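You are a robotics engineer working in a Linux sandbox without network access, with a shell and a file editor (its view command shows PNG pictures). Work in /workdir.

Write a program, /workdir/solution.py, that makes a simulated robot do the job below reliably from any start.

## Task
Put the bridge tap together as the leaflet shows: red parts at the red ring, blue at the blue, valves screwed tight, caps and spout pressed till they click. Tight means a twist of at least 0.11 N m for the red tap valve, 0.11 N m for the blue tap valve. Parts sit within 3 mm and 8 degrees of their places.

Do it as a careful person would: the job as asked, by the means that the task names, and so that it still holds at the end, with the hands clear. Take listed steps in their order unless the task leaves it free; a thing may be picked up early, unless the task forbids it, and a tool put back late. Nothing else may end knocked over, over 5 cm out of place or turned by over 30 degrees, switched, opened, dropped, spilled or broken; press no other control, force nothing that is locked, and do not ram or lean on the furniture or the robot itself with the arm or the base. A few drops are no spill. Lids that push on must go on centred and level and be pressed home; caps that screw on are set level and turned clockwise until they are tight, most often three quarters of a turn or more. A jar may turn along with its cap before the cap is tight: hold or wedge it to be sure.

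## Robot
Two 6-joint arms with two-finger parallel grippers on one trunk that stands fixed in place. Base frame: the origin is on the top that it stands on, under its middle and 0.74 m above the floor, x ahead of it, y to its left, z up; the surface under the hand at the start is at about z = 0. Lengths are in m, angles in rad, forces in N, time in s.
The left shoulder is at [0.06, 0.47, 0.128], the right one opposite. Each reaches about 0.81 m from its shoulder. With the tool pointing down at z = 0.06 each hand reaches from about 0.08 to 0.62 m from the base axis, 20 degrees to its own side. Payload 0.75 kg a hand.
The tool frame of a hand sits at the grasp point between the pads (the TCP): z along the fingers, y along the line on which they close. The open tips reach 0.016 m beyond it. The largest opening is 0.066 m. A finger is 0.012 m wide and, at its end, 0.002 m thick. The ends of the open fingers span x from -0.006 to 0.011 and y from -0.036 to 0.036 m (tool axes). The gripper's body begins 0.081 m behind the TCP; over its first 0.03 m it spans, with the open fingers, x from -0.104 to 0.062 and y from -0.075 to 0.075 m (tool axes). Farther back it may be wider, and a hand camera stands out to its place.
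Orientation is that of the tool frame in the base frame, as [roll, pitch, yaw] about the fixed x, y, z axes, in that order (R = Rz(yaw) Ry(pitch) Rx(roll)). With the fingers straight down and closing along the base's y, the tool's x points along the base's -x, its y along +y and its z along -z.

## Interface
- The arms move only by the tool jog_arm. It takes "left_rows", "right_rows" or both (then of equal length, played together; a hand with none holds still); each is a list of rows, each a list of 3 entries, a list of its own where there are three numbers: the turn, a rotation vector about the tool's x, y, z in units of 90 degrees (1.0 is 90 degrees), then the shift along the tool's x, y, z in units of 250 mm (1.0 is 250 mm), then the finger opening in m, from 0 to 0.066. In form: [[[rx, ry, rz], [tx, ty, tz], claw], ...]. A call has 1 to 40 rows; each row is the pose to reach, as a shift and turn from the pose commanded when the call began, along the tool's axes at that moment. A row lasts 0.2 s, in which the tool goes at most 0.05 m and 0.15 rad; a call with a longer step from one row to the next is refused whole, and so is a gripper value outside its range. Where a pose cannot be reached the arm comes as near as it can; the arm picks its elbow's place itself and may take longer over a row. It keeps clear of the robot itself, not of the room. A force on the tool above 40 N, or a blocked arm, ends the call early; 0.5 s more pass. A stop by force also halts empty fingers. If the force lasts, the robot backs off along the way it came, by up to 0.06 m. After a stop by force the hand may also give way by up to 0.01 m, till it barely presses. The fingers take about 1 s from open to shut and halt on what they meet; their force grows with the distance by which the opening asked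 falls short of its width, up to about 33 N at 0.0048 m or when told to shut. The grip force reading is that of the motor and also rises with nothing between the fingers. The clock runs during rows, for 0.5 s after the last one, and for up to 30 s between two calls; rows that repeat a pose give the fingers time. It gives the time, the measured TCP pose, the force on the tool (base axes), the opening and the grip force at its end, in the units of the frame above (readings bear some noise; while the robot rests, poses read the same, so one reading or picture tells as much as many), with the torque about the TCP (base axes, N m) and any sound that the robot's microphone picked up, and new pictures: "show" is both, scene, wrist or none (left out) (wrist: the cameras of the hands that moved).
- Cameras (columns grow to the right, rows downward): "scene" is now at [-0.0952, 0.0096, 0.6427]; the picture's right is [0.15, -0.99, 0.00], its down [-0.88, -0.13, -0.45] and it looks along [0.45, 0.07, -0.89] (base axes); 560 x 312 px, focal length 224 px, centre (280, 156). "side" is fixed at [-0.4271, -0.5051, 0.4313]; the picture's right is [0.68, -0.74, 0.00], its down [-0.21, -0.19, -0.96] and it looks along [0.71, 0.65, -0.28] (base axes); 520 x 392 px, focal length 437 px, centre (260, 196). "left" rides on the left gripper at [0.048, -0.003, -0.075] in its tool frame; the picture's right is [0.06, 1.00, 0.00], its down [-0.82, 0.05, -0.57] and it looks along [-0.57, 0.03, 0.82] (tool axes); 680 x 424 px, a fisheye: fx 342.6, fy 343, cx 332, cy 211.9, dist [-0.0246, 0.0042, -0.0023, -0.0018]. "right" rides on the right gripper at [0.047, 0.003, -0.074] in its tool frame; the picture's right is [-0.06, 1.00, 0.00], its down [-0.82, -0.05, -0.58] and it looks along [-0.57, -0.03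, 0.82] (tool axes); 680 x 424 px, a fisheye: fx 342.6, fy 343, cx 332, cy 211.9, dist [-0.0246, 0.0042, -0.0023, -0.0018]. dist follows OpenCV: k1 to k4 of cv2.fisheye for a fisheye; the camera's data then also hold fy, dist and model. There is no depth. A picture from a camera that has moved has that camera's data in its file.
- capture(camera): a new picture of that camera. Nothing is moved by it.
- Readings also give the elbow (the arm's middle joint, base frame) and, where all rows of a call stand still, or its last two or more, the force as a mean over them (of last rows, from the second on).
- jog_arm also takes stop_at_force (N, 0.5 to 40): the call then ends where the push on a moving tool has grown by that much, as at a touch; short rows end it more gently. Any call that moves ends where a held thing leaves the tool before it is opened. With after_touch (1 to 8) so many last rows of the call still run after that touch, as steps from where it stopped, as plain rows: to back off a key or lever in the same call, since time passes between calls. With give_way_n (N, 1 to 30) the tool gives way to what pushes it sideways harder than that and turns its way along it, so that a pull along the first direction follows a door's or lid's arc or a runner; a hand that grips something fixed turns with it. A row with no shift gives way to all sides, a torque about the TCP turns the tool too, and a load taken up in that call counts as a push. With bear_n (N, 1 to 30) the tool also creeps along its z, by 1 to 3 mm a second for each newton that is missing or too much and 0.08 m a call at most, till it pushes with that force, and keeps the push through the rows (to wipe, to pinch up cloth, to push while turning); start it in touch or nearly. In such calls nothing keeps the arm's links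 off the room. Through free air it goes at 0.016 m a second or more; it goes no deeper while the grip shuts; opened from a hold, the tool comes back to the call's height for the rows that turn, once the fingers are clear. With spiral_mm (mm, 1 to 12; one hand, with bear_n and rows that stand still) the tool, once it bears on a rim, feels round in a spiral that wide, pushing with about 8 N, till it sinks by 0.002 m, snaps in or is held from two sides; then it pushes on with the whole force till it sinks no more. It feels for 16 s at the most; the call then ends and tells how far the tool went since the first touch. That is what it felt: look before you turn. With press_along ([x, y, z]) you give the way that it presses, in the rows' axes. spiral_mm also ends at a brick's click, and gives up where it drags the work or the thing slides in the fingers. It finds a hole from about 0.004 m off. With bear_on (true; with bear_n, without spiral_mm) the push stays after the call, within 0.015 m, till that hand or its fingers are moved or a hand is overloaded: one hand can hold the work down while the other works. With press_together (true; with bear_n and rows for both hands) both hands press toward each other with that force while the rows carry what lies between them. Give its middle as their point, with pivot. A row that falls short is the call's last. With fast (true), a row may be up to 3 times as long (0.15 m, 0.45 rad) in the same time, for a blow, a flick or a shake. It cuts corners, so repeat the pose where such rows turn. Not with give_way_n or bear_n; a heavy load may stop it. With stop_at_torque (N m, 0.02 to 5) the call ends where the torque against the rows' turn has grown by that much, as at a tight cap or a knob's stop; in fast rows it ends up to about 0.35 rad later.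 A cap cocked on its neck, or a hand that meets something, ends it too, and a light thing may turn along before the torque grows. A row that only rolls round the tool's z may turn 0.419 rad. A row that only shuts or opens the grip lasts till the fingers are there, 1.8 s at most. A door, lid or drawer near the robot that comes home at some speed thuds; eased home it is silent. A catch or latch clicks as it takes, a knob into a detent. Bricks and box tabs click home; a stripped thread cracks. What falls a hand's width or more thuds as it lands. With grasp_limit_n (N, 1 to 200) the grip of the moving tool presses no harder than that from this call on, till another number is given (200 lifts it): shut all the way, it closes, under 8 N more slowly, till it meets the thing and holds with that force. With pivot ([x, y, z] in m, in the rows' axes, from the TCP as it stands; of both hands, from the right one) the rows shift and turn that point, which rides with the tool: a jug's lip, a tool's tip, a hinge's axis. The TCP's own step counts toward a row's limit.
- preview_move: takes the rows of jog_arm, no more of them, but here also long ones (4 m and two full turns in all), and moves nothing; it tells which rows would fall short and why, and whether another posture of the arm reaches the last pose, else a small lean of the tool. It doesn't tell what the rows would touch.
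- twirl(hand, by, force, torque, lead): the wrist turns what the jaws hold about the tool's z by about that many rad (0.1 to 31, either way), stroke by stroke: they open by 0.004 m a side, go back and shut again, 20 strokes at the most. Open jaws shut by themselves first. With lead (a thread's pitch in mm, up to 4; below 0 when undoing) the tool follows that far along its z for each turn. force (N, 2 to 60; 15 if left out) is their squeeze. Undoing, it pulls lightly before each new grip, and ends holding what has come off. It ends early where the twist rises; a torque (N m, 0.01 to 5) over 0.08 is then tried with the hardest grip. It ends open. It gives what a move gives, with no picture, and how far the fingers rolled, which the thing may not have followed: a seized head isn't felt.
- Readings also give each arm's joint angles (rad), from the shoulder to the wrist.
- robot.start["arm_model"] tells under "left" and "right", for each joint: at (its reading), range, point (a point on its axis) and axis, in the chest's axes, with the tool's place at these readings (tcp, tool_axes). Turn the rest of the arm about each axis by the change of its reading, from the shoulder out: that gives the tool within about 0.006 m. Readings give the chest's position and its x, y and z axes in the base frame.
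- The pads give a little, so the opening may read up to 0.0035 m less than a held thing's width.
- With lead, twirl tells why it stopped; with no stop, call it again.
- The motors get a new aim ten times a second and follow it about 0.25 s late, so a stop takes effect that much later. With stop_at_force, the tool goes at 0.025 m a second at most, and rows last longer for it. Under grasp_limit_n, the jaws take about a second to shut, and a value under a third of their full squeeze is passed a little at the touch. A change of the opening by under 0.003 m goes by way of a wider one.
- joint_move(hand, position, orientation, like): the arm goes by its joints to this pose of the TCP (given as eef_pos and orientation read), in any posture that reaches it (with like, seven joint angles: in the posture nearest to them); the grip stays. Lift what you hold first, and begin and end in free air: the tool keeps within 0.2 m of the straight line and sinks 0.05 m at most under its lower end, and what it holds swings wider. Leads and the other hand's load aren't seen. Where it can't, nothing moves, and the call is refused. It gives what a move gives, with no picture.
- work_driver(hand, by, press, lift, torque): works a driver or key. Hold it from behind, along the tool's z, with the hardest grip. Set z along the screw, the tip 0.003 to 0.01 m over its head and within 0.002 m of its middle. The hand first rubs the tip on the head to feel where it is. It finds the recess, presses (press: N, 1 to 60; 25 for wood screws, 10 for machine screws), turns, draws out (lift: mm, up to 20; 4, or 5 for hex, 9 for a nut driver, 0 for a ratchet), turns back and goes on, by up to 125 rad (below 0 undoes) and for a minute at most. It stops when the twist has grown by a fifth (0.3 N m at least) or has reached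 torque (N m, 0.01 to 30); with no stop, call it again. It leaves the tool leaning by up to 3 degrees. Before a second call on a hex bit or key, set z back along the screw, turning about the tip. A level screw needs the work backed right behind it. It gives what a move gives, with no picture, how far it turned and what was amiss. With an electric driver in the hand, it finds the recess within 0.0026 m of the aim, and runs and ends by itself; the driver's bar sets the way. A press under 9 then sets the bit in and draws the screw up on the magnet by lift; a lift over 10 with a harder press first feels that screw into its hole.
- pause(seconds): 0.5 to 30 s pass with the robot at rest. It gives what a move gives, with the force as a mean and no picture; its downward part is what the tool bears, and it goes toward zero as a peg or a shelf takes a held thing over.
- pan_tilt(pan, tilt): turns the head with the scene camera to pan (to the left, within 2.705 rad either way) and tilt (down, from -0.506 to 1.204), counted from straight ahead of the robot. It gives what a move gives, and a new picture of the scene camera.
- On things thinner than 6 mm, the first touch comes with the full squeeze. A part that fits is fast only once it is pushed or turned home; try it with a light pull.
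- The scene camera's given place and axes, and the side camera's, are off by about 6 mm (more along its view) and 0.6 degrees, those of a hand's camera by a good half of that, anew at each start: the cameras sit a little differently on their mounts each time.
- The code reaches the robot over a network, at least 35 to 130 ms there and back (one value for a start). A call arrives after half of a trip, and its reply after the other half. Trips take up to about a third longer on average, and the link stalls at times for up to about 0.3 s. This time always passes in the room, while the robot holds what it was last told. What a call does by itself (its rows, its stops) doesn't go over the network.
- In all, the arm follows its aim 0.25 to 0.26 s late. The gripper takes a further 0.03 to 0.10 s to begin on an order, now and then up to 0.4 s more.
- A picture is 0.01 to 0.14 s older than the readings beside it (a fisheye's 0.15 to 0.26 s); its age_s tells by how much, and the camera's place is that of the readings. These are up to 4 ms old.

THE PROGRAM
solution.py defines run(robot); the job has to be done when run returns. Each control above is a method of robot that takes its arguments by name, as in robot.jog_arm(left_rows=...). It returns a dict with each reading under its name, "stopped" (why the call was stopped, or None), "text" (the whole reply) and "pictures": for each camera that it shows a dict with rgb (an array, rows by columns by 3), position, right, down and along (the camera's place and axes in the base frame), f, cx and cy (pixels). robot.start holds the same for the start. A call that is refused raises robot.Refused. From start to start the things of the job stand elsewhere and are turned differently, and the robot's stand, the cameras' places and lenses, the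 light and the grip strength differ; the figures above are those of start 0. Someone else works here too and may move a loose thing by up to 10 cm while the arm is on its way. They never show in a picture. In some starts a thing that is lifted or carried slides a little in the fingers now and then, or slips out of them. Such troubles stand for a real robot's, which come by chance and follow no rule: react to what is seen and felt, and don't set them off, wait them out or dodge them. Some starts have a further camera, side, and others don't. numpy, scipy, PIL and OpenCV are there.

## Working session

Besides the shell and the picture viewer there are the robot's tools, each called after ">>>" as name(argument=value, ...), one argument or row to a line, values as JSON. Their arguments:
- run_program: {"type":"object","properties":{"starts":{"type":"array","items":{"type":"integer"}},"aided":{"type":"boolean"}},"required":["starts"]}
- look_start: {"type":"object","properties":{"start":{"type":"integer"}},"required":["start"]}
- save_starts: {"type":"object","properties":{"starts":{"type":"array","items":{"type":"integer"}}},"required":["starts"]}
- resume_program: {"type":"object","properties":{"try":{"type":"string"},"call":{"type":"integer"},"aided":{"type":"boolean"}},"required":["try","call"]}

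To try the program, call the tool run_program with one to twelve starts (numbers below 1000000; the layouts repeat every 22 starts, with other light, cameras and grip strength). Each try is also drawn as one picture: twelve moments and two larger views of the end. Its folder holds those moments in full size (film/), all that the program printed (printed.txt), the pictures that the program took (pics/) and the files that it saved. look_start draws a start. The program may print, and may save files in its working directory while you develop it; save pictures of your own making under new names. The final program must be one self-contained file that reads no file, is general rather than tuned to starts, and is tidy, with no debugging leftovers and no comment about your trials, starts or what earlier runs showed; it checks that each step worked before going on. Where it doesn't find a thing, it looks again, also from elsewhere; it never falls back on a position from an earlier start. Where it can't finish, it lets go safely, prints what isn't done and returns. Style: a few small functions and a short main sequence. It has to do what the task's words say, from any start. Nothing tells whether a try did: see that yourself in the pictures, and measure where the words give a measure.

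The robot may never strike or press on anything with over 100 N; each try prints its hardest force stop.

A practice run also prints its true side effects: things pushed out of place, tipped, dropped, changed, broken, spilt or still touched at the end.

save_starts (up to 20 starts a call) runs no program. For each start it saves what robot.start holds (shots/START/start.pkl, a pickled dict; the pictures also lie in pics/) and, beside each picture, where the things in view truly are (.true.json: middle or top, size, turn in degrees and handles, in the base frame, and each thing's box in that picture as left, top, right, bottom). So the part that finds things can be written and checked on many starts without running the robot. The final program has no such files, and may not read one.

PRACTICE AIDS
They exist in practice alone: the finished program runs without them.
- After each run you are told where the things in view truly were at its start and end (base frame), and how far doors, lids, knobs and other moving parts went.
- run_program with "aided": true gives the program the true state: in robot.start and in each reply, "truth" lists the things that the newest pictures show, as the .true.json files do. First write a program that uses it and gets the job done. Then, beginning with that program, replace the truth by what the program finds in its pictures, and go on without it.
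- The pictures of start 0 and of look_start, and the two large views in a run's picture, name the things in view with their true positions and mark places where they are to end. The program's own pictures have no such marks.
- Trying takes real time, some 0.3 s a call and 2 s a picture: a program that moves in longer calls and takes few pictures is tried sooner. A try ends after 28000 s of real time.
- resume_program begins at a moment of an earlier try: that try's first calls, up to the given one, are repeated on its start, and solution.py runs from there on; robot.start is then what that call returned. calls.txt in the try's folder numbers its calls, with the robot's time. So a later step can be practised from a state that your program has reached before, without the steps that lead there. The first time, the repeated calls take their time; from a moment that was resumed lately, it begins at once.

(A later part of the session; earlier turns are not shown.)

```bash
cd /workdir; cat src/40_arm.py src/50_bench.py
```

```text
# ---------------------------------------------------------------- the arms

UPPER_ARM, FOREARM, HAND, CRANK = 0.30585, 0.3, 0.1997, 0.19595
LOWEST, HIGHEST = np.array([(-2.9, 2.9), (-1.7, 1.15), (0.65, 2.9), (-2.0, 2.0), (0.25, 2.05), (-2.85, 2.85)]).T
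PARKED = np.array([0, -0.31, 1.65, 0, 1.8, 0])
OPEN = 0.066


def eased(rows):
    """Shares of a way that takes so many rows at full pace, with a slow start and end."""
    steps = np.r_[0.3, np.ones(int(rows)), 0.5, 0.2, 0.05]
    return np.cumsum(steps) / steps.sum()


class Arm:
    """One arm. Its poses and joints are true ones: the readings with the joints' offsets and the shoulder's shift added."""

    def __init__(self, robot, name, errors):
        self.robot, self.name, self.reply = robot, name, robot.start
        self.shoulder = np.array([0.06, 0.47 if name == "left" else -0.47, 0.128])
        self.offsets, self.shift, self.slack, self.trim = errors[:6], errors[6:], np.zeros(3), np.zeros(3)
        self.aim, self.sure, self.goal, self.claw = self.read_pose, False, self.joints, OPEN
        self.given_mount = self.mount = inverse(self.read_pose) @ camera_pose(robot.start["pictures"][name])
        self.load = None

    def forward(self, joints):
        waist, lift, bend, twist, pitch, roll = np.moveaxis(joints, -1, 0)
        return (frame(self.shoulder + self.shift) @ about("z", waist) @ about("y", lift + CRANK) @ frame(UPPER_ARM * UP)
                @ about("y", bend - CRANK) @ frame(FOREARM * UP)
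                @ about("z", twist) @ about("y", pitch) @ about("z", roll) @ frame(HAND * UP))

    def solve(self, pose):
        """The joints for a pose; where it is too far, those of the stretched arm."""
        wrist = origin(pose) - HAND * pose[..., :3, 2] - self.shoulder - self.shift
        bend = np.arccos(np.clip((length(wrist) ** 2 - UPPER_ARM ** 2 - FOREARM ** 2) / (2 * UPPER_ARM * FOREARM), -1, 1))
        lift = (np.arctan2(length(wrist[..., :2]), wrist[..., 2])
                - np.arctan2(FOREARM * np.sin(bend), UPPER_ARM + FOREARM * np.cos(bend)))
        hand = about("y", -lift - bend) @ about("z", -bearing(wrist)) @ pose
        return np.stack([bearing(wrist), lift - CRANK, bend + CRANK, bearing(hand[..., 2]), lean(hand),
                         np.arctan2(hand[..., 2, 1], -hand[..., 2, 0])], -1)

    def effort(self, poses):
        """How awkward poses are for this arm: endless beyond its joints' ranges, high where it is stretched."""
        joints = self.solve(poses)
        _, _, bend, twist, _, roll = np.moveaxis(joints, -1, 0)
        effort = (np.maximum(1.5 - bend, 0) / 0.4) ** 2 + 0.5 * twist ** 2 + 0.05 * roll ** 2
        return np.where(((joints > LOWEST) & (joints < HIGHEST)).all(-1), effort, np.inf)

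    def reading(self, what):
        return self.reply[f"{self.name}_{what}"]

    @property
    def read_pose(self):
        return frame(self.reading("eef_pos"), Rotation.from_euler("xyz", self.reading("orientation")).as_rotvec())

    @property
    def joints(self):
        return self.solve(frame(self.shift) @ self.read_pose) + self.offsets

    @property
    def pose(self):
        return self.forward(self.joints)

    @property
    def lag(self):
        return origin(self.pose) - origin(self.forward(self.goal))

    @property
    def cloud(self):
        return hand_cloud(self.claw) if self.load is None else np.r_[hand_cloud(self.load.kind.width), self.load.cloud[::5]]

    def aim_for(self, joints):
        """What to ask for, so that weight and friction leave the arm there; slack is the way each big joint last turned."""
        out = UPPER_ARM * np.sin(joints[1] + CRANK) + FOREARM * np.sin(joints[1] + joints[2])
        sag = 1e-3 * (np.array([0, 43 * out, 8]) - self.slack * (1.2, 31 * out, 7))
        return frame(self.trim - self.shift) @ self.forward(joints - self.offsets - np.r_[sag, 0, 0, 0])

    def follow(self, path, **options):
        """Goes through joint values. Tells whether nothing stopped it."""
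        aims = [self.aim]
        for joints in path:
            self.slack = np.clip(self.slack + (joints - self.goal)[:3] / 0.002, -1, 1)
            self.goal = joints
            step = difference(self.aim_for(joints), aims[-1])
            count = int(max(length(step[:3]) / 0.047, length(step[3:]) / 0.145)) + 1
            aims.extend(nudged(aims[-1], np.outer(np.arange(1, count + 1) / count, step)))
        for first in range(0, len(aims) - 1, 40):
            rows = [[(step[3:] / (np.pi / 2)).tolist(), (step[:3] / 0.25).tolist(), float(self.claw)]
                    for step in difference(np.array(aims[first + 1:first + 41]), aims[first])]
            self.reply = self.robot.jog_arm(**{f"{self.name}_rows": rows}, **options)
            if self.reply["stopped"] or "out of reach" in self.reply["text"]:
                self.aim, self.sure, self.goal, self.trim = self.read_pose, False, self.joints, np.zeros(3)
                return False
        self.aim = aims[-1]
        return True

    def line(self, pose, pace=0.02):
        """Goes straight to a pose, at most pace a row."""
        start = self.forward(self.goal)
        step = difference(pose, start)
        shares = eased(max(length(step[:3]) / pace, length(step[3:]) / 0.1))
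        arrived = self.follow(self.solve(nudged(start, np.outer(shares, step))))
        self.check_load()
        if not arrived:
            raise Trouble(f"the {self.name} hand was held up")

    def paced(self, corners):
        """Joint values along straight legs between some, a row apart."""
        path = polyline(corners, 0.05)
        steps = difference(self.forward(path[1:]), self.forward(path[:-1]))
        rows = np.r_[0, np.cumsum(np.maximum(length(steps[:, :3]) / (0.025 if self.load else 0.04), length(steps[:, 3:]) / 0.13))]
        return np.transpose([np.interp(eased(rows[-1]) * rows[-1], rows, joint) for joint in path.T])

    def correct(self, share=0.7):
        """In free air: from the next move on, makes up for what the tool has come to rest beside its goal."""
        self.trim = self.trim - np.multiply(share, self.lag)

    def reset(self):
        """In free air: gives the robot an aim that is known."""
        self.goal, self.slack, self.trim = self.joints, np.zeros(3), np.zeros(3)
        aim = self.aim_for(self.goal)
        self.reply = self.robot.joint_move(hand=self.name, position=origin(aim).tolist(), like=list(self.reading("joint angles")),
                                           orientation=Rotation.from_matrix(aim[:3, :3]).as_euler("xyz").tolist())
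        self.aim, self.sure = aim, True

    def grip(self, opening):
        self.claw = opening
        self.follow([self.goal])
        return self.reading("grip_width")

    def check_load(self):
        if self.load and self.reading("grip_width") < 0.004:
            lost, self.load = self.load, None
            raise Trouble(f"the {lost.kind.name} has left the fingers")

    def look(self):
        """A new view of the hand's camera, without the fingers."""
        picture = self.robot.capture(camera=self.name)["pictures"][self.name]
        readings = self.solve(frame(self.shift) @ camera_pose(picture) @ inverse(self.given_mount))
        tool = self.forward(readings + self.offsets)
        view = View(picture, tool @ self.mount)
        view.readings, view.tool = readings, tool
        for side in (1, -1):
            corners = view.pixels(apply(tool, (FINGER_COVER + (0, self.reading("grip_width") / 2, 0)) * (1, side, 1)))
            view.hide(cv2.fillPoly(np.zeros(view.free.shape, np.uint8), [corners.astype(np.int32)], 1))
        return view

    def look_at_load(self, spread):
        """Measures how the load sits in the fingers. Gives the view, without the load."""
        view, shape = self.look(), self.load.kind.shape
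        fit = max((Fit([view], shape, view.tool @ self.load.pose, np.multiply(spread, doubt), view.tool @ frame(0.01 * UP))
                   for doubt in (1, 3)), key=lambda fit: fit.quality / fit.spread[0] ** 0.15)
        if fit.quality < 0.18:
            raise Trouble(f"the {self.load.kind.name} does not sit right in the fingers")
        self.load.pose = inverse(view.tool) @ fit.pose
        view.hide(view.painted(shape, fit.pose))
        return view

    def find_mount(self):
        """Measures where the camera sits on the hand by the outline of the open fingers."""
        view = View(self.robot.capture(camera=self.name)["pictures"][self.name], self.given_mount)
        fit = Fit([view], Fingers(self.reading("grip_width")), np.eye(4), (3, 3, 4, 0.3, 0.3, 0.3))
        self.mount = inverse(fit.pose) @ self.given_mount


# ---------------------------------------------------------------- the bench

ROBOT_BOXES = [((-30, -30, 0), (30, 30, 650)), ((-45, -45, 0), (45, 45, 60)),
               ((0, 410, 0), (120, 530, 150)), ((0, -530, 0), (120, -410, 150))]


def on_table(x, y, yaw):
    return frame([x, y, 0], yaw * UP)


def backed(pose, distance):
    return pose @ frame(np.multiply.outer(distance, -UP))


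def cramp(obstacles, poses, cloud, floor):
    """For each pose, a cost that grows as a hand comes near to the obstacles or the floor, and leaps where it would touch."""
    points = apply(poses, cloud)
    gaps = np.minimum(obstacles.query(points, distance_upper_bound=0.035)[0], points[..., 2] - floor + 0.007)
    room = (gaps - 0.003 - 0.06 * length(cloud[:, ::2] - (0.003, 0.016))).min(-1)
    return 4 * np.maximum(1 - room / 0.009, 0) ** 2 + 20 * (room < 0)


class Bench:
    """The robot and what is known of the table. A Kalman filter holds the arms' errors and the body's place."""

    def __init__(self, robot):
        self.robot = robot
        self.state = np.zeros(21)
        self.doubt = np.diag(np.r_[[0.015, 0.02, 0.02, 0.05, 0.05, 0.05, 0.004, 0.002, 0.005] * 2, 0, 0, 0] ** 2)
        self.arms = [Arm(robot, "left", self.state[:9]), Arm(robot, "right", self.state[9:18])]
        self.tap, self.parts, self.fixtures = BODY, [], {}
        self.walls, self.body_seen = np.zeros((0, 3)), False

    @property
    def body(self):
        return on_table(*self.state[18:])

    def guess_body(self, pose):
        self.state[18:] = *origin(pose)[:2], bearing(pose[:, 0])
        self.doubt[18:], self.doubt[:, 18:] = 0, 0
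        self.doubt[18:, 18:] = np.diag([0.01, 0.01, 0.04]) ** 2

    def learn(self, arm, fit):
        """Takes in a sighting of the body."""
        view, first = fit.views[0], 9 * self.arms.index(arm)
        seen = inverse(view.tool) @ fit.pose

        def mismatch(state):
            tool = frame(state[first + 6:first + 9] - arm.shift) @ arm.forward(view.readings + state[first:first + 6])
            return difference(tool @ seen, on_table(*state[18:]))

        noise = fit.doubt + np.diag(np.repeat([0.7 * MM, 0.25 * DEG], 3) ** 2)
        state = self.state
        for _ in range(3):
            effect = np.transpose([mismatch(state + step) - mismatch(state) for step in 1e-5 * np.eye(21)]) / 1e-5
            gain = self.doubt @ effect.T @ np.linalg.inv(effect @ self.doubt @ effect.T + noise)
            state = self.state - gain @ (mismatch(state) + effect @ (self.state - state))
        self.state[:] = state
        self.doubt -= gain @ effect @ self.doubt

    def nearest_arm(self, place):
        return min(self.arms, key=lambda arm: length(place - arm.shoulder))

    def obstacles(self, above=0.016):
        clouds = [apply(pose, shape.cloud) for shape, pose in {**self.fixtures, self.tap: self.body}.items()]
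        points = np.concatenate(clouds + [part.cloud for part in self.parts] + [self.walls]
                                + [MM * lattice(*box, 12) for box in ROBOT_BOXES])
        return KDTree(points[points[:, 2] > above])

    def costs(self, arm, kind, poses, floor=0.0):
        """How hard it is for an arm to take or leave a part with its tool at these poses."""
        distinct, index = np.unique(poses.round(6).reshape(-1, 4, 4) + 0, axis=0, return_inverse=True)
        stations = [distinct, raised(distinct, kind.lift), backed(distinct, 0.05)]
        costs = np.mean([arm.effort(station) for station in stations], 0)
        hand, obstacles = hand_cloud(kind.opening), self.obstacles(max(floor + 0.004, 0.016))
        costs[apply(distinct, hand[::7])[..., 2].min(-1) < floor - 0.005] = np.inf
        able = np.isfinite(costs)
        costs[able] += np.max([cramp(obstacles, station[able], hand, floor) for station in stations], 0)
        return costs[index].reshape(poses.shape[:-2])

    def route(self, arm, joints):
        """The shortest of some ways over the things that keeps well clear of them."""
        def exits(end):
            back = arm.solve(backed(arm.forward(end), 0.06))
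            return [[end]] + [[end, start, start - np.eye(6)[1] * rise] for start in (end, back) for rise in (0.07, 0.15, 0.3, 0.6)]

        paths = sorted((arm.paced(out + back[::-1]) for out in exits(arm.goal) for back in exits(joints)), key=len)
        obstacles, cloud, costs = self.obstacles(), arm.cloud, []
        for path in paths:
            poses = arm.forward(polyline(path, 0.03))
            near_end = np.min([length(difference(poses, end) * np.repeat([1, 0.1], 3)) for end in poses[[0, -1]]], 0)
            sunk = raised(poses, -np.minimum(near_end / 4, 0.012))
            costs.append((cramp(obstacles, sunk, cloud, 0.01) * np.minimum(near_end / 0.02, 1)).max() + 0.05 * len(path))
            if min(costs) <= 0.05 * len(path):
                break
        return paths[np.argmin(costs)]

    def go(self, arm, joints):
        for _ in range(3):
            if not arm.sure:
                arm.reset()
            arm.trim = np.zeros(3)
            arrived = arm.follow(self.route(arm, joints))
            arm.check_load()
            if arrived:
                return
        raise Trouble(f"the {arm.name} hand does not get where it should")

    def park(self, but=None):
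        for arm in self.arms:
            if arm is not but and not np.allclose(arm.goal, PARKED):
                self.go(arm, PARKED)

    def travel(self, arm, pose):
        self.park(but=arm)
        self.go(arm, arm.solve(pose))

    def look_at(self, arm, place, earlier=(), distance=0.12):
        """A view of a place by an empty hand, from another side than the earlier views."""
        poses = products(pointing(place, circle(20), np.arange(-1, 5) / 4), backed(np.eye(4), distance + np.arange(4) * 0.035))
        rays, obstacles = origin(poses @ arm.mount) - place, self.obstacles()
        costs = arm.effort(poses) + 2 * cramp(obstacles, raised(poses, -0.01), hand_cloud(OPEN), 0.09)
        costs += length(rays) / 0.03 + ((np.arccos(unit(rays)[:, 2]) - 0.5) / 0.25) ** 2
        costs += 8 * (obstacles.query(place + np.multiply.outer(np.linspace(0.3, 1, 20), rays))[0].min(0) < 0.018)
        for view in earlier:
            costs += 25 * np.maximum(1 - length(unit(rays) - unit(origin(view.pose) - place)) / 0.85, 0) ** 2
        if not np.isfinite(costs.min()):
            raise Trouble("a place is out of the hands' sight")
        arm.claw = OPEN
        self.travel(arm, poses[costs.argmin()])
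        return arm.look()

    def look_twice(self, arm, place, distance=0.12):
        first = self.look_at(arm, place, (), distance)
        return [first, self.look_at(arm, place, [first], distance)]
```

```bash
cd /workdir; cat src/60_survey.py src/70_work.py
```

```text
# ---------------------------------------------------------------- looking the bench over

def get_ready(bench):
    """Lifts the hands out of the scene camera's view and measures their cameras' mounts."""
    for arm in bench.arms:
        arm.reset()
        arm.follow(arm.paced([arm.goal, arm.goal - 0.15 * np.eye(6)[1], PARKED]))
        arm.find_mount()


def ring_vote(fit):
    """By how many pixels the rings' colours agree with the fitted body's sides."""
    view, vote = fit.views[0], 0
    for (colour, post), other in zip(POSTS.items(), reversed(POSTS)):
        ring = (view.painted(RING, fit.pose @ post) > 0) & (view.free > 0)
        vote += view.tints[colour][ring].sum() - view.tints[other][ring].sum()
    return vote


def measure_body(bench):
    """Both hands look at the body from several sides: that tells its place, its sides and the arms' errors."""
    vote = 0
    for arm in bench.arms:
        views, sightings = [], 0
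        while sightings < 4:
            if len(views) == 8:
                raise Trouble("the tap's body is not found")
            views.append(bench.look_at(arm, apply(bench.body, 0.07 * UP), views[-3:], 0.11 if sightings else 0.16))
            spread = (6, 6, 6, 1.5, 1.5, 2) if sightings else (10, 10, 10, 3, 3, 3)
            fit = Fit(views[-1:], bench.tap, bench.body, spread, backed(arm.pose, HAND))
            if fit.quality > 0.33:
                bench.learn(arm, fit)
                sightings, vote = sightings + 1, vote + ring_vote(fit)
    if abs(vote) < 100:
        raise Trouble("the rings' colours can't be told")
    bench.state[-1] += np.pi * (vote < 0)


def measure_fixture(bench, shape, guess):
    middle = apply(guess, shape.tubes[0].grid.mean((0, 1)))
    views = bench.look_twice(bench.nearest_arm(middle), middle, 0.2)
    return Fit(views, shape, guess, (10, 10, 5, 0.7, 0.7, 2)).pose, views


def spots_left(bench, view):
    """Hides what is known in a view and gives the spots that remain."""
    for shape, pose in [(bench.tap, bench.body)] + [(part.kind.shape, part.pose) for part in bench.parts]:
        view.hide(view.painted(shape, pose), 7)
    return spots_in(view)


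def inspect(bench, spots):
    """Looks closely at each spot, and at others that then show beside it, and notes the parts."""
    tried, spots = [], sorted(spots, key=lambda spot: spot.place[1])
    while spots and len(tried) < 40:
        spot = spots.pop(0)
        arm = bench.nearest_arm(spot.place)
        known = [other.place for other in tried if other.colour == spot.colour]
        known += [part.middle for part in bench.parts if part.colour == spot.colour]
        if (any(length(spot.place - place) < 0.02 for place in known) or spot.place[0] < -0.12 or abs(spot.place[1] - 0.03) > 0.63
                or length(spot.place - arm.shoulder) > 0.72):
            continue
        tried.append(spot)
        views = bench.look_twice(arm, spot.place)
        for view in views:
            spots_left(bench, view)
        pair, place = same_spot(views, spot)
        if pair and length(place - spot.place) > 0.03:
            spots.insert(0, Spot(spot.colour, place))
        elif part := pair and recognise(views, pair, place[2]):
            if all(length(part.middle - other.middle) > 0.015 for other in bench.parts):
                bench.parts.append(part)
                tried[-1] = Spot(spot.colour, part.middle)
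            spots += [other for other in spots_left(bench, views[1]) if length(other.place - place) < 0.08]


def survey(bench):
    """Finds everything anew: roughly by the scene camera, then closely by the hands' cameras."""
    bench.park()
    picture = bench.robot.pan_tilt(pan=0, tilt=1.0)["pictures"]["scene"]
    view = View(picture, camera_pose(picture))
    body, board, stand = (find_fixture(view, *what).pose for what in ((bench.tap, 0), (BOARD, 0), (SPOUT_ON_STAND, 0.014)))
    view.hide(view.painted(bench.tap, body), 2)
    bench.parts, bench.fixtures[BOARD] = [], board
    if Fit([view], SPOUT, stand, (2, 2, 2, 0.3, 0.3, 1)).quality > 0.3 and view.tints["grey"][view.painted(SPOUT, stand) > 0].mean() > 0.4:
        bench.parts, bench.fixtures[STAND] = [Part(SPOUTS, "grey", stand)], stand
        view.hide(view.painted(SPOUT, stand), 2)
    feet = view.places(view.grid[::3, ::3][bulky(view)[::3, ::3]], 0)
    bench.walls = (feet[abs(feet[:, 0] - 0.55) < 0.15, None] + lattice((0, 0, 0), (0, 0, 0.27), 0.012)).reshape(-1, 3)
    moved = difference(body, bench.body)
    if length(moved[:2]) > 0.03 or abs(wrapped(moved[5], np.pi)) > 4 * DEG or not bench.body_seen:
        bench.guess_body(body)
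        measure_body(bench)
        bench.body_seen = True
    for spout in bench.parts:
        spout.pose, _ = measure_fixture(bench, SPOUT_ON_STAND, stand)
        bench.fixtures[STAND] = spout.pose
    inspect(bench, spots_in(view))
    bench.fixtures[BOARD], _ = measure_fixture(bench, BOARD, board)


def look_around(bench):
    """Searches with the hands' cameras where the scene camera may not see."""
    spots = []
    for place in [origin(bench.body), *lattice((0.15, -0.25, 0), (0.45, 0.4, 0), 0.3)]:
        for view in bench.look_twice(bench.nearest_arm(place), place, 0.22):
            spots += [spot for spot in spots_left(bench, view) if length(spot.place - place) < 0.25]
    inspect(bench, spots)


def find(bench, kind, colour):
    """The loose parts of a kind and colour; if none is known, they are searched for."""
    for search in (None, survey, look_around):
        if search:
            search(bench)
        if parts := [part for part in bench.parts if part.kind is kind and part.colour in (colour, "grey")]:
            return parts
    raise Trouble(f"no loose {kind.name} is in sight")


# ---------------------------------------------------------------- taking and moving parts

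def rests(bench, kind):
    """Poses in which a part can be left for a new grip: on a free level spot, or for the spout loosely in its socket."""
    turns = products(about("z", circle(12)), about("y", DEG * np.array([90] if kind is SPOUTS else [0, 80, 90])))
    turns = raised(turns, -apply(turns, kind.shape.cloud)[..., 2].min(1))
    poses = products(frame(lattice((0.1, -0.35, 0.005), (0.45, 0.5, 0.005), 0.035)), turns)
    gaps = bench.obstacles(-1).query(apply(poses, kind.shape.cloud[::11]), distance_upper_bound=0.03)[0]
    free = np.random.default_rng(0).permutation(poses[np.isinf(gaps).all(1)])[:150]
    return np.r_[raised(bench.body @ SOCKET @ kind.seats[0], 0.008) @ about("z", circle(24)), free[:20]] if kind is SPOUTS else free


def plan(bench, part, place):
    """The cost, arm and grasp of the best way to bring a part to a place; and a pose to leave it in first, or None."""
    kind = part.kind

    def costs(poses, floor=0.0):
        return np.array([bench.costs(arm, kind, poses[:, None] @ kind.grasps, floor) for arm in bench.arms])

    take = costs(part.pose[None], part.cloud[:, 2].min())
    put = costs(bench.body @ place @ kind.seats).min(1, keepdims=True) + (kind.tilts / (0.35 if kind is HEADS else 0.6)) ** 2
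    total, stops = take + put, [None]
    if total.min() > 14:
        bench.parts.remove(part)
        stops += list(rests(bench, kind))
        between = costs(np.array(stops[1:]), 0.005)
        bench.parts.append(part)
        onward = (between + put).min((0, 2), keepdims=True).clip(0, 30) + 3 * lean(np.array(stops[1:]))[:, None]
        total = np.concatenate([total, 10 + take + between + onward / 2], 1)
    arm, stop, grasp = np.unravel_index(total.argmin(), total.shape)
    return total.min(), part, bench.arms[arm], kind.grasps[grasp], stops[stop]


def pick(bench, arm, part, grasp):
    """Takes a last look, grips the part and lifts it."""
    kind = part.kind
    arm.claw = kind.opening
    bench.travel(arm, backed(part.pose @ grasp, 0.05))
    fit = Fit([arm.look()], kind.shape, part.pose, (3, 3, 2, 0.5, 0.5, 2))
    bench.parts.remove(part)
    if fit.quality < 0.25:
        raise Trouble(f"the {kind.name} is no longer where it was")
    grip = fit.pose @ grasp
    arm.line(backed(grip, 0.025))
    arm.correct()
    arm.line(grip, 0.012)
    if length(arm.lag) > 0.0025:
        arm.correct()
        arm.line(grip)
    width = arm.grip(0)
    if not -0.008 < width - kind.width < 0.004:
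        raise Trouble(f"the fingers did not close well on the {kind.name}")
    arm.load = Part(kind, part.colour, inverse(arm.pose) @ fit.pose)
    arm.load.pose[1, 3] -= apply(arm.load.pose, origin(grasp))[1]
    arm.line(raised(grip, kind.lift), 0.007)
    arm.look_at_load((2, 0.7, 1.5, 1, 2.5, 2))


def let_go(arm):
    """Opens the fingers a little and draws the hand back."""
    arm.load = None
    arm.grip(min(arm.reading("grip_width") + 0.016, OPEN))
    arm.goal, arm.trim = arm.joints, np.zeros(3)
    arm.line(backed(arm.pose, 0.05), 0.012)


def lower(arm, goal, heights, force):
    """Goes down through heights over a goal till the load bears with some force or clicks. Gives the height reached."""
    for height in heights:
        arm.line(raised(goal, height), 0.003)
        if clicked(arm) or arm.lag[2] > 0.002 and arm.reading("force")[2] > force:
            break
    return (origin(arm.pose) - origin(goal))[2]


def clicked(arm):
    return "snap" in arm.reply["text"] or "click" in arm.reply["text"]


def set_down(bench, arm, rest):
    """Leaves the load on the bench and notes how it has come to lie."""
    part, goal = dataclasses.replace(arm.load, pose=rest), rest @ inverse(arm.load.pose)
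    bench.travel(arm, raised(goal, 0.03))
    lower(arm, goal, np.arange(0.008, -0.012, -0.003), 7)
    let_go(arm)
    inspect(bench, [Spot(part.colour, part.middle)])


# ---------------------------------------------------------------- putting parts on

def sight(bench, arm, seats):
    """Brings the load over the best of some seats on the body, and gives that seat's pose as the hand's camera sees it."""
    kind = arm.load.kind
    goals = bench.body @ seats @ inverse(arm.load.pose)
    costs = bench.costs(arm, kind, goals) + 0.3 * length(difference(goals, arm.pose))
    if costs.min() > 24:
        raise Trouble(f"the {kind.name} can't be put on as it is held")
    seat, goal = seats[costs.argmin()], goals[costs.argmin()]
    top = seat @ frame((kind.lift - 0.016) * UP)
    shifts = np.outer(np.arange(-0.04, 0.12, 0.008), unit(np.cross(UP, goal[:3, 1])))
    poses = products(frame(shifts), raised(goal, kind.lift + np.array([0, 0.02, 0.04])))
    costs = arm.effort(poses) + cramp(bench.obstacles(), poses, arm.cloud, 0) + length(origin(poses) - origin(goal)) / 0.04
    bench.travel(arm, poses[np.argmin(costs + abs(origin(inverse(poses) @ bench.body @ top)[:, 0] - 0.034) / 0.008)])
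    view = arm.look_at_load((1, 0.5, 1, 0.7, 1.5, 1))
    whole = Fit([view], bench.tap, bench.body, (2.5, 2.5, 1.5, 0.5, 0.5, 1), bench.body @ top)
    if whole.quality < 0.22:
        bench.body_seen = False
        raise Trouble("the tap's body is no longer where it was")
    near = Shape([tube for tube in bench.tap.tubes if length(origin(tube.poses[-1]) - origin(top)) < 0.036])
    return Fit([view], near, whole.pose, (1, 1, 0.7, 0.3, 0.3, 0.3), whole.pose @ top).pose @ seat


def thread_on(bench, arm, seats, press=True):
    """Lowers the load onto its seat. Where it meets a rim it is lifted and tried where the way in is then most likely."""
    kind = arm.load.kind
    offsets = np.random.default_rng(0).normal(size=(600, 3)) * (0.002, 0.002, 0)
    covered, chances = np.exp(-(length(offsets - offsets[:, None]) / 0.0016) ** 4), np.ones(len(offsets))
    for attempt in range(18):
        if attempt % 3 == 0:
            seated = sight(bench, arm, seats) @ inverse(arm.load.pose)
            arm.line(raised(seated, max((origin(arm.pose) - origin(seated))[2], kind.lift) - 0.002))
        goal = frame(offsets[np.argmax(covered @ chances)] * (attempt > 0)) @ seated
        arm.line(raised(goal, kind.entry + 0.008), 0.006)
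        arm.correct(0.6)
        height = lower(arm, goal, kind.entry + np.arange(0.003, -0.013, -0.003), 8)
        chances *= 1 - 0.8 * np.exp(-(length(offsets - (origin(arm.pose) - origin(seated)) * (1, 1, 0)) / 0.0016) ** 4)
        if height < kind.entry - 0.005 and not clicked(arm):
            end, force = (0, 7) if not press else (-0.025, 22) if kind.clicks else (-0.006, 10)
            height = lower(arm, goal, np.r_[np.arange(height - arm.lag[2] - 0.004, end, -0.004), end], force)
        if clicked(arm) or height < 0.008 and not (kind.clicks and press):
            return
        arm.line(raised(goal, kind.entry + 0.014), 0.008)
    raise Trouble(f"the {kind.name} does not go on")


def screw_tight(bench, place):
    """Turns a valve by its hexagon, a third of a turn at a time, till it takes well over the twist that is asked."""
    hexagon = place @ frame(0.027 * UP)
    starts = pointing(origin(bench.body @ hexagon), circle(24))
    strokes = starts[:, None] @ about("z", np.linspace(0, STROKE, 9))
    costs = np.array([bench.costs(arm, VALVES, strokes).max(1) for arm in bench.arms])
    if not np.isfinite(costs.min()):
        raise Trouble("no hand reaches the valve from above")
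    arm = bench.arms[costs.min(1).argmin()]
    start = starts[costs.min(0).argmin()]
    arm.claw = VALVES.opening
    bench.travel(arm, raised(start, 0.05))
    seen = Fit([arm.look()], bench.tap, bench.body, (2.5, 2.5, 1.5, 0.5, 0.5, 1), bench.body @ place)
    start = frame(origin(seen.pose @ hexagon) - origin(start)) @ start
    arm.line(raised(start, 0.02))
    arm.correct()
    arm.line(start, 0.01)
    for _ in range(18):
        if abs(arm.grip(0) - 0.022) > 0.005:
            raise Trouble("the fingers did not close on the valve's hexagon")
        if not turn(arm, STROKE, 0.13, 0.15) and not turn(arm, 0.4, 0.03, 0.3):
            return let_go(arm)
        arm.grip(VALVES.opening)
        arm.follow(arm.paced([arm.goal, arm.solve(start)]))
    raise Trouble("the valve does not get tight")


def turn(arm, angle, pace, torque):
    """Turns the hand clockwise. Tells whether it went all the way without meeting that torque."""
    arm.follow(arm.goal + np.outer(np.linspace(0, angle, int(angle / pace) + 1)[1:], np.eye(6)[5]), stop_at_torque=torque)
    return "torque" not in (arm.reply["stopped"] or "")


def confirm(bench, arm, part, seats):
    """Checks from two sides that a part is on one of its seats, and adds it to the tap."""
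    shape = part.kind.shape
    views = bench.look_twice(arm, apply(bench.body @ seats[0], shape.middle), 0.09 + shape.size / 2)
    for view in views:
        seen = Fit([view], bench.tap, bench.body, (3, 3, 2, 0.7, 0.7, 1), bench.body @ seats[0])
        if seen.quality > 0.33:
            bench.learn(arm, seen)
        view.pose = inverse(seen.pose) @ view.pose
    fit = Fit(views, shape, seats[0], (1, 1, 3, 2, 2, 6))
    miss = difference(fit.pose, seats[0])
    if fit.quality < 0.15:
        raise Trouble(f"the {part.kind.name} is not seen on the tap")
    bench.tap = Shape(bench.tap.tubes + [tube.moved(seats[0] @ about("z", miss[5])) for tube in shape.tubes], BODY.boxes)


def install(bench, kind, colour, place):
    """Brings one part to its place on the body, by way of new grips where one won't do."""
    for _ in range(5):
        cost, part, arm, grasp, rest = min((plan(bench, part, place) for part in find(bench, kind, colour)), key=lambda way: way[0])
        if cost > 60:
            raise Trouble(f"no hand can take the {kind.name} as it lies")
        pick(bench, arm, part, grasp)
        if rest is None:
            break
        if origin(rest)[2] < 0.05:
            set_down(bench, arm, rest)
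        else:
            thread_on(bench, arm, inverse(bench.body) @ rest[None], press=False)
            let_go(arm)
            bench.parts.append(Part(kind, "grey", raised(rest, -0.006)))
    else:
        raise Trouble(f"the {kind.name} can't be got into a good grip")
    seats = place @ kind.seats
    thread_on(bench, arm, seats)
    part.pose = arm.pose @ arm.load.pose
    let_go(arm)
    bench.parts.append(part)
    if kind is VALVES:
        screw_tight(bench, place)
        seats = raised(seats, -0.006)
    confirm(bench, max(bench.arms, key=lambda arm: length(arm.goal - PARKED)), part, seats)
    bench.parts.remove(part)


def recover(bench):
    """Puts down what is held and frees the hands."""
    for arm in bench.arms:
        if arm.load:
            poses = np.array([pose for pose in rests(bench, arm.load.kind) if origin(pose)[2] < 0.05])
            costs = bench.costs(arm, arm.load.kind, poses @ inverse(arm.load.pose), 0.005) + 3 * lean(poses)
            set_down(bench, arm, poses[costs.argmin()])
        elif arm.claw < OPEN and not np.allclose(arm.goal, PARKED):
            let_go(arm)


def persist(bench, step, *details):
    """Does a step; after trouble it frees the hands, looks the bench over and tries again. Tells whether it worked."""
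    for attempt in range(5):
        try:
            if attempt:
                recover(bench)
                bench.parts = []
            step(bench, *details)
            return True
        except (Trouble, bench.robot.Refused) as trouble:
            print(f"Trouble: {trouble}.")
    return False


STROKE = 2 * np.pi / 3
STEPS = [(kind, colour, post) for kind in KINDS[:4] for colour, post in POSTS.items()] + [(SPOUTS, "middle", SOCKET)]


def run(robot):
    bench = Bench(robot)
    get_ready(bench)
    left = list(itertools.dropwhile(lambda step: persist(bench, install, *step), STEPS))
    persist(bench, recover)
    persist(bench, Bench.park)
    print("Not done: " + ", ".join(f"{colour} {kind.name}" for kind, colour, _ in left) if left else "The tap is together.")
```

```bash
cd /workdir; cat dev/rec2.py tools/build.sh tools/o.sh tools/lib.py tools/pics.py tools/fits.py tools/g1.py tools/lay.py; ls runs; ls runs/021_start57 runs/021_start57/film | head -40
```

```text
# ======================= dev harness
import pickle, builtins, time, traceback, sys
np.set_printoptions(precision=1, suppress=True, linewidth=200)
NPIC={}; LOG=[]; FITS=[]; OUT=open('out.txt','w'); KEEP={}; VIEWS={}; CUR={}
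def note(*a): builtins.print(*a,file=OUT,flush=True)
def print(*a):
    builtins.print('#%d'%len(LOG),*a); note('PRINT',*a)
def pstr(p): return '%s lean %.1f@%.0f yaw %.1f'%(origin(p)*1e3,lean(p)/DEG,bearing(p[:,2])/DEG,bearing(p[:,0])/DEG)
def dstr(d): return '%s %s'%(d[:3]*1e3,np.degrees(d[3:]))
SKIP=('stops so far','time_s','left_','right_','chest','head pan','left joints','right joints')
class Rec:
    def __init__(s, robot):
        s.r=robot; s.start=robot.start; s.Refused=robot.Refused
        LOG.append(('start',{},robot.start))
    def __getattr__(s,name):
        f=getattr(s.r,name)
        def g(**k):
            if len(LOG)>MAXCALLS: raise RuntimeError('too many calls')
            out=f(**k)
            for c,p in out.get('pictures',{}).items(): NPIC[c]=NPIC.get(c,0)+1; p['id']='%s%d'%(c[0].upper(),NPIC[c]); p['call']=len(LOG)
            LOG.append((name,k,{**out,'pictures':{c:{a:b for a,b in p.items() if a!='rgb'} for c,p in out.get('pictures',{}).items()}}))
            h=k.get('hand') or ('left' if 'left_rows' in k else 'right' if 'right_rows' in k else None)
            extra=[l for l in out['text'].split('\n') if not l.startswith(SKIP)] if h else ''
            opts={a:b for a,b in k.items() if not a.endswith('rows') and a not in('position','orientation','like','hand')}
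            if h:
                A=CUR['bench'].arms[h=='right']; A.reply=out
                note('  #%d t%.0f'%(len(LOG)-1,out['time_s']),name[:5]*(name!='jog_arm'),h[0],len(k.get(h+'_rows',())),opts or '',origin(A.pose)*1e3,'lag',A.lag*1e3,'F',np.array(out[h+'_force']),'Tz',out[h+'_ft_torque'][2],'w%.1f'%(out[h+'_grip_width']*1e3),extra or '')
            else: note('  #%d'%(len(LOG)-1),name,*[p['id'] for p in out.get('pictures',{}).values()],'heard' in out['text'] and out['text'][out['text'].index('heard'):][:30] or '')
            return out
        return g
_vinit=View.__init__
def vinit(self,picture,pose):
    _vinit(self,picture,pose); VIEWS[picture.get('id')]=({a:b for a,b in picture.items() if a!='rgb'},pose)
View.__init__=vinit
SHAPES={globals()[n]:n for n in 'BODY BOARD VALVE SHROUD HEAD CAP SPOUT SPOUT_ON_STAND'.split()}
TN=dict(VALVE='tap valve',SHROUD='shroud',HEAD='head',CAP='index',SPOUT='spout',BODY='body')
def truth_near(name,p,call):
    T=[t for t in LOG[call][2].get('truth') or [] if TN.get(name,'?') in t['name']]
    if not T: return ''
    t=min(T,key=lambda t:length(p-t['centre'])); return 'TRUE d%s yaw %s tilt %s z %s'%((p-t['centre'])*1e3,t['yaw'],t['tilt'],t['foot_top_z'][0])
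_finit=Fit.__init__
def finit(self,views,shape,*a,**k):
    _finit(self,views,shape,*a,**k); fr=sys._getframe(1)
    while fr.f_code.co_name.startswith('<'): fr=fr.f_back
    who=fr.f_code.co_name; name=SHAPES.get(shape,'tap'); ids=[v.lens['id'] for v in views]
    FITS.append(dict(ids=ids,label=who+' '+name,q=self.quality,pix=[self.contour(v)[0].astype(np.float32) for v in views],pose=self.pose,cams=[v.pose for v in views],guess=self.guess,pivot=self.pivot,spread=self.spread))
    if who not in('recognise','find_fixture'):
        note('   fit',who,name,*ids,'q%.2f'%self.quality,pstr(self.pose),'chg',dstr(self.change*self.spread),truth_near(name,apply(self.pose,shape.middle),views[-1].lens['call']) if name in TN else '')
Fit.__init__=finit
_likeness=likeness
def likeness(fit,spots):
    e=_likeness(fit,spots); FITS[-1]['e']=e; return e
_recognise=recognise
def recognise(views,spots,height):
    n=len(FITS); p=_recognise(views,spots,height); F=sorted([f for f in FITS[n:] if 'e' in f],key=lambda f:-f['e']); last=FITS[-1]; del FITS[n:]; FITS.append(last if 'e' not in last else F[0])
    KEEP.setdefault('rec',[]).append(dict(ids=[v.lens['id'] for v in views],free=[np.packbits(v.free>0) for v in views],spots=[(s.colour,s.place,s.pixels.astype(np.int16)) for s in spots],height=height))
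    note('   RECOG',*[v.lens['id'] for v in views],spots[0].colour,'h%.0f'%(height*1e3),p and (p.kind.name+' '+pstr(p.pose)+' q%.2f '%FITS[-1]['q']+truth_near(SHAPES[p.kind.shape],p.middle,views[-1].lens['call'])),*['|%s %d q%.2f e%d'%(f['label'][10:],lean(f['pose'])/DEG,f['q'],f['e']) for f in F[:4]])
    return p
def traced(name,show):
    f=globals()[name]
    def g(*a,**k):
        note('==',name,show(*a) if show else ''); return f(*a,**k)
    globals()[name]=g
for n in 'survey look_around set_down thread_on screw_tight confirm recover'.split(): traced(n,None)
traced('install',lambda b,k,c,p:c+' '+k.name)
traced('pick',lambda b,a,p,g:'%s %s %s grasp z%.0f az%.0f tilt%.0f'%(a.name,p.kind.name,pstr(p.pose),g[2,3]*1e3,bearing(g[:,1])/DEG-90,180-lean(g)/DEG))
_plan=plan
def plan(*a):
    t=time.process_time(); w=_plan(*a); note('   PLAN cost %.1f'%w[0],w[2].name,w[4] is not None and pstr(w[4]),'cpu %.0f'%(time.process_time()-t)); return w
_binit=Bench.__init__
def binit(self,robot): _binit(self,robot); CUR['bench']=self
Bench.__init__=binit
MAXCALLS=1300
main=run
def run(robot):
    r=Rec(robot); t=time.process_time()
    try: main(r)
    except Exception: note(traceback.format_exc()); builtins.print(traceback.format_exc()[-300:])
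    finally:
        note('cpu',time.process_time()-t); B=CUR['bench']; KEEP['state']=B.state; KEEP['mount']=[a.mount for a in B.arms]
        pickle.dump(dict(log=LOG,fits=FITS,views=VIEWS,keep=KEEP),open('log.pkl','wb'))
#!/bin/bash
cd /workdir; cat src/*.py "$@" > solution.py; python3 -m py_compile solution.py
#!/bin/bash
# o.sh START FROMCALL TOCALL [grep -v pattern]
d=$(ls -d /workdir/runs/*_start$1 | tail -1); python3 - "$d/out.txt" "$2" "$3" "${4:-}" <<'P' | cut -c1-${W:-260}
import sys,re
n=0
for l in open(sys.argv[1]):
    m=re.match(r' +#(\d+)',l)
    if m: n=int(m[1])
    if int(sys.argv[2])<=n<=int(sys.argv[3]) and not re.match(r' +#\d+ capture \S+ *$',l) and not (sys.argv[4] and re.search(sys.argv[4],l) and "['" not in l and '["' not in l):
        print(re.sub(r' +',' ',l.rstrip()).replace('[ ','[').replace(' ]',']'))
P
import glob,pickle,sys,os,json
sys.path.insert(0,'/workdir/tools')
exec(compile(''.join(open(f).read() for f in sorted(glob.glob('/workdir/src/*.py'))),'/workdir/solution.py','exec'))
from mont import mont
np.set_printoptions(precision=2,suppress=True,linewidth=190)
def rdir(r): return sorted(glob.glob(f'/workdir/runs/{r}*' if '_' in str(r) else f'/workdir/runs/*_start{r}'))[-1] if not str(r).startswith(('runs','/')) else r
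_L={}
def load(r):
    if r not in _L: _L[r]=pickle.load(open(rdir(r)+'/log.pkl','rb'))
    return _L[r]
def img(r,i): return cv2.imread(sorted(glob.glob(f'{rdir(r)}/pics/*_'+dict(L='left',R='right',S='scene')[i[0]]+'.png'),key=lambda f:int(f.split('/')[-1].split('_')[0]))[int(i[1:])])
def getview(r,i):
    lens,pose=load(r)['views'][i]; return View({**lens,'rgb':img(r,i)[...,::-1]},pose)
def overlay(im,pix,size=300,pad=15,col=(0,255,0),dots=True):
    if size is None: k=1; lo=np.zeros(2); out=im.copy()
    else:
        p=np.clip(pix,0,im.shape[1::-1]); c=(p.min(0)+p.max(0))/2; h=(p.max(0)-p.min(0)).max()/2+pad; k=size/(2*h); lo=c-h
        out=cv2.warpAffine(im,np.array([[k,0,-lo[0]*k],[0,k,-lo[1]*k]]),(size,size),flags=cv2.INTER_CUBIC)
    if dots:
        for u in (pix-lo)*k: cv2.circle(out,tuple(np.round(u).astype(int)),1,col,-1)
    return out
def pstr(p): return '%s r%s'%((origin(p)*1e3).round(1),np.degrees(Rotation.from_matrix(p[:3,:3]).as_rotvec()).round(1))
def dstr(d): return '%s %s'%((d[:3]*1e3).round(1),np.degrees(d[3:]).round(1))
def bgr(v): return np.ascontiguousarray(v.lens['rgb'][...,::-1])
def rays(v,pix):
    u=(np.asarray(pix,float)-v.centre)/v.focus; r=length(u); a=np.arctan(r)
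    if 'dist' in v.lens:
        for _ in range(8): a=r/v.widening(a)
    return np.concatenate([unit(u)*np.sin(a)[...,None],np.cos(a)[...,None]],-1)@v.pose[:3,:3].T
def flat(v,c,xr,zr,k=10,up=UP,gamma=.7,grid=True):
    c=np.array(c,float); side=unit(np.cross(c-origin(v.pose),up))
    X,Z=np.meshgrid(np.arange(xr[0]*k,xr[1]*k)/k,np.arange(zr[1]*k,zr[0]*k,-1)/k)
    im=sample(bgr(v),v.pixels(c+MM*(X[...,None]*side+Z[...,None]*up)),cv2.INTER_CUBIC); im=(255*(im/255.)**gamma).astype(np.uint8); g=im.copy()
    if not grid: return im
    for x in range(-300,300,5): cv2.line(g,(int((x-xr[0])*k),0),(int((x-xr[0])*k),9999),(0,255,0) if x%10==0 else (200,200,200),1)
    for z in range(-300,300,5):
        cv2.line(g,(0,int((zr[1]-z)*k)),(9999,int((zr[1]-z)*k)),(0,255,0) if z%10==0 else (200,200,200),1)
    im=cv2.addWeighted(im,.75,g,.25,0)
    for z in range(-300,300,10): cv2.putText(im,str(z),(0,int((zr[1]-z)*k)),0,.4,(0,255,255),1)
    return im
from lib import *
r=sys.argv[1]; sc=float(sys.argv[2]); ids=sys.argv[3:]
mont([img(r,i) for i in ids],min(len(ids),int(1540/(680*sc))),labels=ids,scale=sc)
from lib import *
import re
r=sys.argv[1]; pat=sys.argv[2] if len(sys.argv)>2 else ''; size=int(sys.argv[3]) if len(sys.argv)>3 else 300
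F=[f for f in load(r)['fits'] if re.search(pat,f['label']+' '+str(f['id']))][:40]
mont([overlay(img(r,f['id']),f['pix'],size or None) for f in F],min(len(F),1500//size if size else 3),labels=['%s %s %.2f'%(f['id'],f['label'],f['q']) for f in F],scale=1 if size else .75)
from lib import *
import time
from multiprocessing import Pool
def truth(s):
    T={}
    for f in glob.glob(f'/workdir/shots/{s}/pics/*.true.json')+glob.glob(f'/workdir/shots/{s+22}/pics/*.true.json'):
        for t in json.load(open(f))['things']:
            if 'size' in t and not any(k[0]==t['name'] and length(np.subtract(k[1],t['centre']))<.045 for k in T): T[(t['name'],tuple(t['centre']))]=t
    return list(T.values())
def make(s):
    class R: start=pickle.load(open(f'/workdir/shots/{s}/start.pkl','rb'))
    B=Bench(R); rng=np.random.default_rng(s)
    for t in truth(s):
        n=t['name']; c=np.array(t['centre']); y=t['yaw']*DEG
        if 'body' in n: B.state[18:]=*c[:2],y
        elif 'board' in n and t['size'][2]<.05: B.fixtures[BOARD]=on_table(*c[:2],y)
        elif 'leaflet' in n: B.walls=apply(on_table(*c[:2],y),lattice((-.21,-.096,0),(.42,-.06,.27),.012))
        elif 'spout' in n: P=frame([*c[:2],.014],y*UP)@frame([0,.0535,0]); B.fixtures[STAND]=P; B.parts.append(Part(SPOUTS,'grey',P))
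        else:
            for k,K in (('tap valve',VALVES),('shroud',SHROUDS),('head',HEADS),('index',CAPS)):
                if k in n:
                    b=rng.uniform(0,6.3); P=frame(c,b*UP)@about('y',t['tilt']*DEG)@about('z',(y-b+np.pi/4)*(K is HEADS))@frame(-K.shape.middle)
                    B.parts.append(Part(K,n.split()[0] if K.coloured else 'grey',P))
    return B
def work(s):
    B=make(s); out=[]; t0=time.time()
    for K,col,pl in STEPS:
        ps=[p for p in B.parts if p.kind is K and p.colour in(col,'grey')]
        if not ps: out.append('-'); continue
        for _ in range(3):
            c,p,a,g,rest=min((plan(B,p,pl) for p in ps),key=lambda w:w[0])
            out.append('%s%s%.0f/t%.0f'%(K.name[0] if K is not HEADS else 'h',a.name[0].upper(),c,180-lean(g)/DEG)+('z%.0faz%.0f'%(g[2,3]*1e3,bearing(g[:,1])/DEG-90) if K is SPOUTS else '')+('>%.0f'%(lean(rest)/DEG) if rest is not None else ''))
            if rest is None: break
            p.pose=rest
        B.parts.remove(p); B.tap=Shape(B.tap.tubes+[t.moved(raised(pl@K.seats[0],-.006*(K is VALVES))) for t in K.shape.tubes],BODY.boxes)
    print(s,*out,'%.0fs'%(time.time()-t0),flush=True)
if __name__=='__main__':
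    with Pool(2) as p: p.map(work,eval(sys.argv[1]),1)
import json,cv2,numpy as np,sys
sys.path.insert(0,'tools')
from mont import mont
ims=[]
for s in range(22):
    T={}
    for c in ('scene','side','left','right'):
        try:
            for t in json.load(open(f'shots/{s}/pics/000_{c}.true.json'))['things']:
                if 'size' in t: T[(t['name'],tuple(t['centre']))]=t
                else: print(s,t)
        except FileNotFoundError: pass
    im=np.full((230,380,3),255,np.uint8)
    def P(p): return (int(190-(p[1]-0.05)*300),int(215-p[0]*300))
    for t in sorted(T.values(),key=lambda t:-t['size'][0]):
        y=np.radians(t['yaw']); R=np.array([[np.cos(y),-np.sin(y)],[np.sin(y),np.cos(y)]])
        c=np.array(t['centre'][:2]); pts=[P(c+R@(np.array(k)*t['size'][:2])/2) for k in ((1,1),(1,-1),(-1,-1),(-1,1))]
        n=t['name']; col=(0,0,255) if 'red' in n else (255,0,0) if 'blue' in n else (0,0,0) if 'body' in n else (0,150,200) if 'board' in n else (0,150,0)
        cv2.polylines(im,[np.array(pts)],True,col,1)
        if 'body' in n:
            cv2.circle(im,P(c+R@[.075,0]),5,(255,0,0),1); cv2.circle(im,P(c+R@[-.075,0]),5,(0,0,255),1); cv2.line(im,P(c),P(c+R@[0,-.11]),(0,0,0),2)
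        k='V' if 'tap valve' in n else 'S' if 'shroud' in n else 'H' if 'head' in n else 'c' if 'cap' in n else ''
        if k: cv2.putText(im,k+(str(t['tilt']) if t['tilt']>2 else ''),P(c+[0,-.02]),0,.4,col,1)
    for y in (.47,-.47,0): cv2.circle(im,P((.06*(y!=0),y)),6,(90,90,90),-1)
    ims.append(im)
mont(ims,4,labels=[str(i) for i in range(22)],scale=1)
003_start0
004_start0
005_start0
005_start1
005_start22
005_start3
006_start4
007_start0
008_start0
009_start22
010_start0
011_start0
012_start0
013_start0
014_start0
015_start0
016_start0
017_start0
017_start20
018_start14
018_start20
019_start26
019_start37
020_start23
020_start25
020_start28
020_start31
020_start33
020_start38
020_start39
020_start41
020_start42
020_start43
021_start49
021_start57
runs/021_start57:
calls.txt
film
film.png
log.pkl
out.txt
pics
printed.txt
solution.py

runs/021_start57/film:
00_0s.png
01_110s.png
02_261s.png
03_512s.png
04_950s.png
05_1318s.png
06_1720s.png
07_2242s.png
08_2864s.png
09_3314s.png
10_3840s.png
11_4206s.png
```

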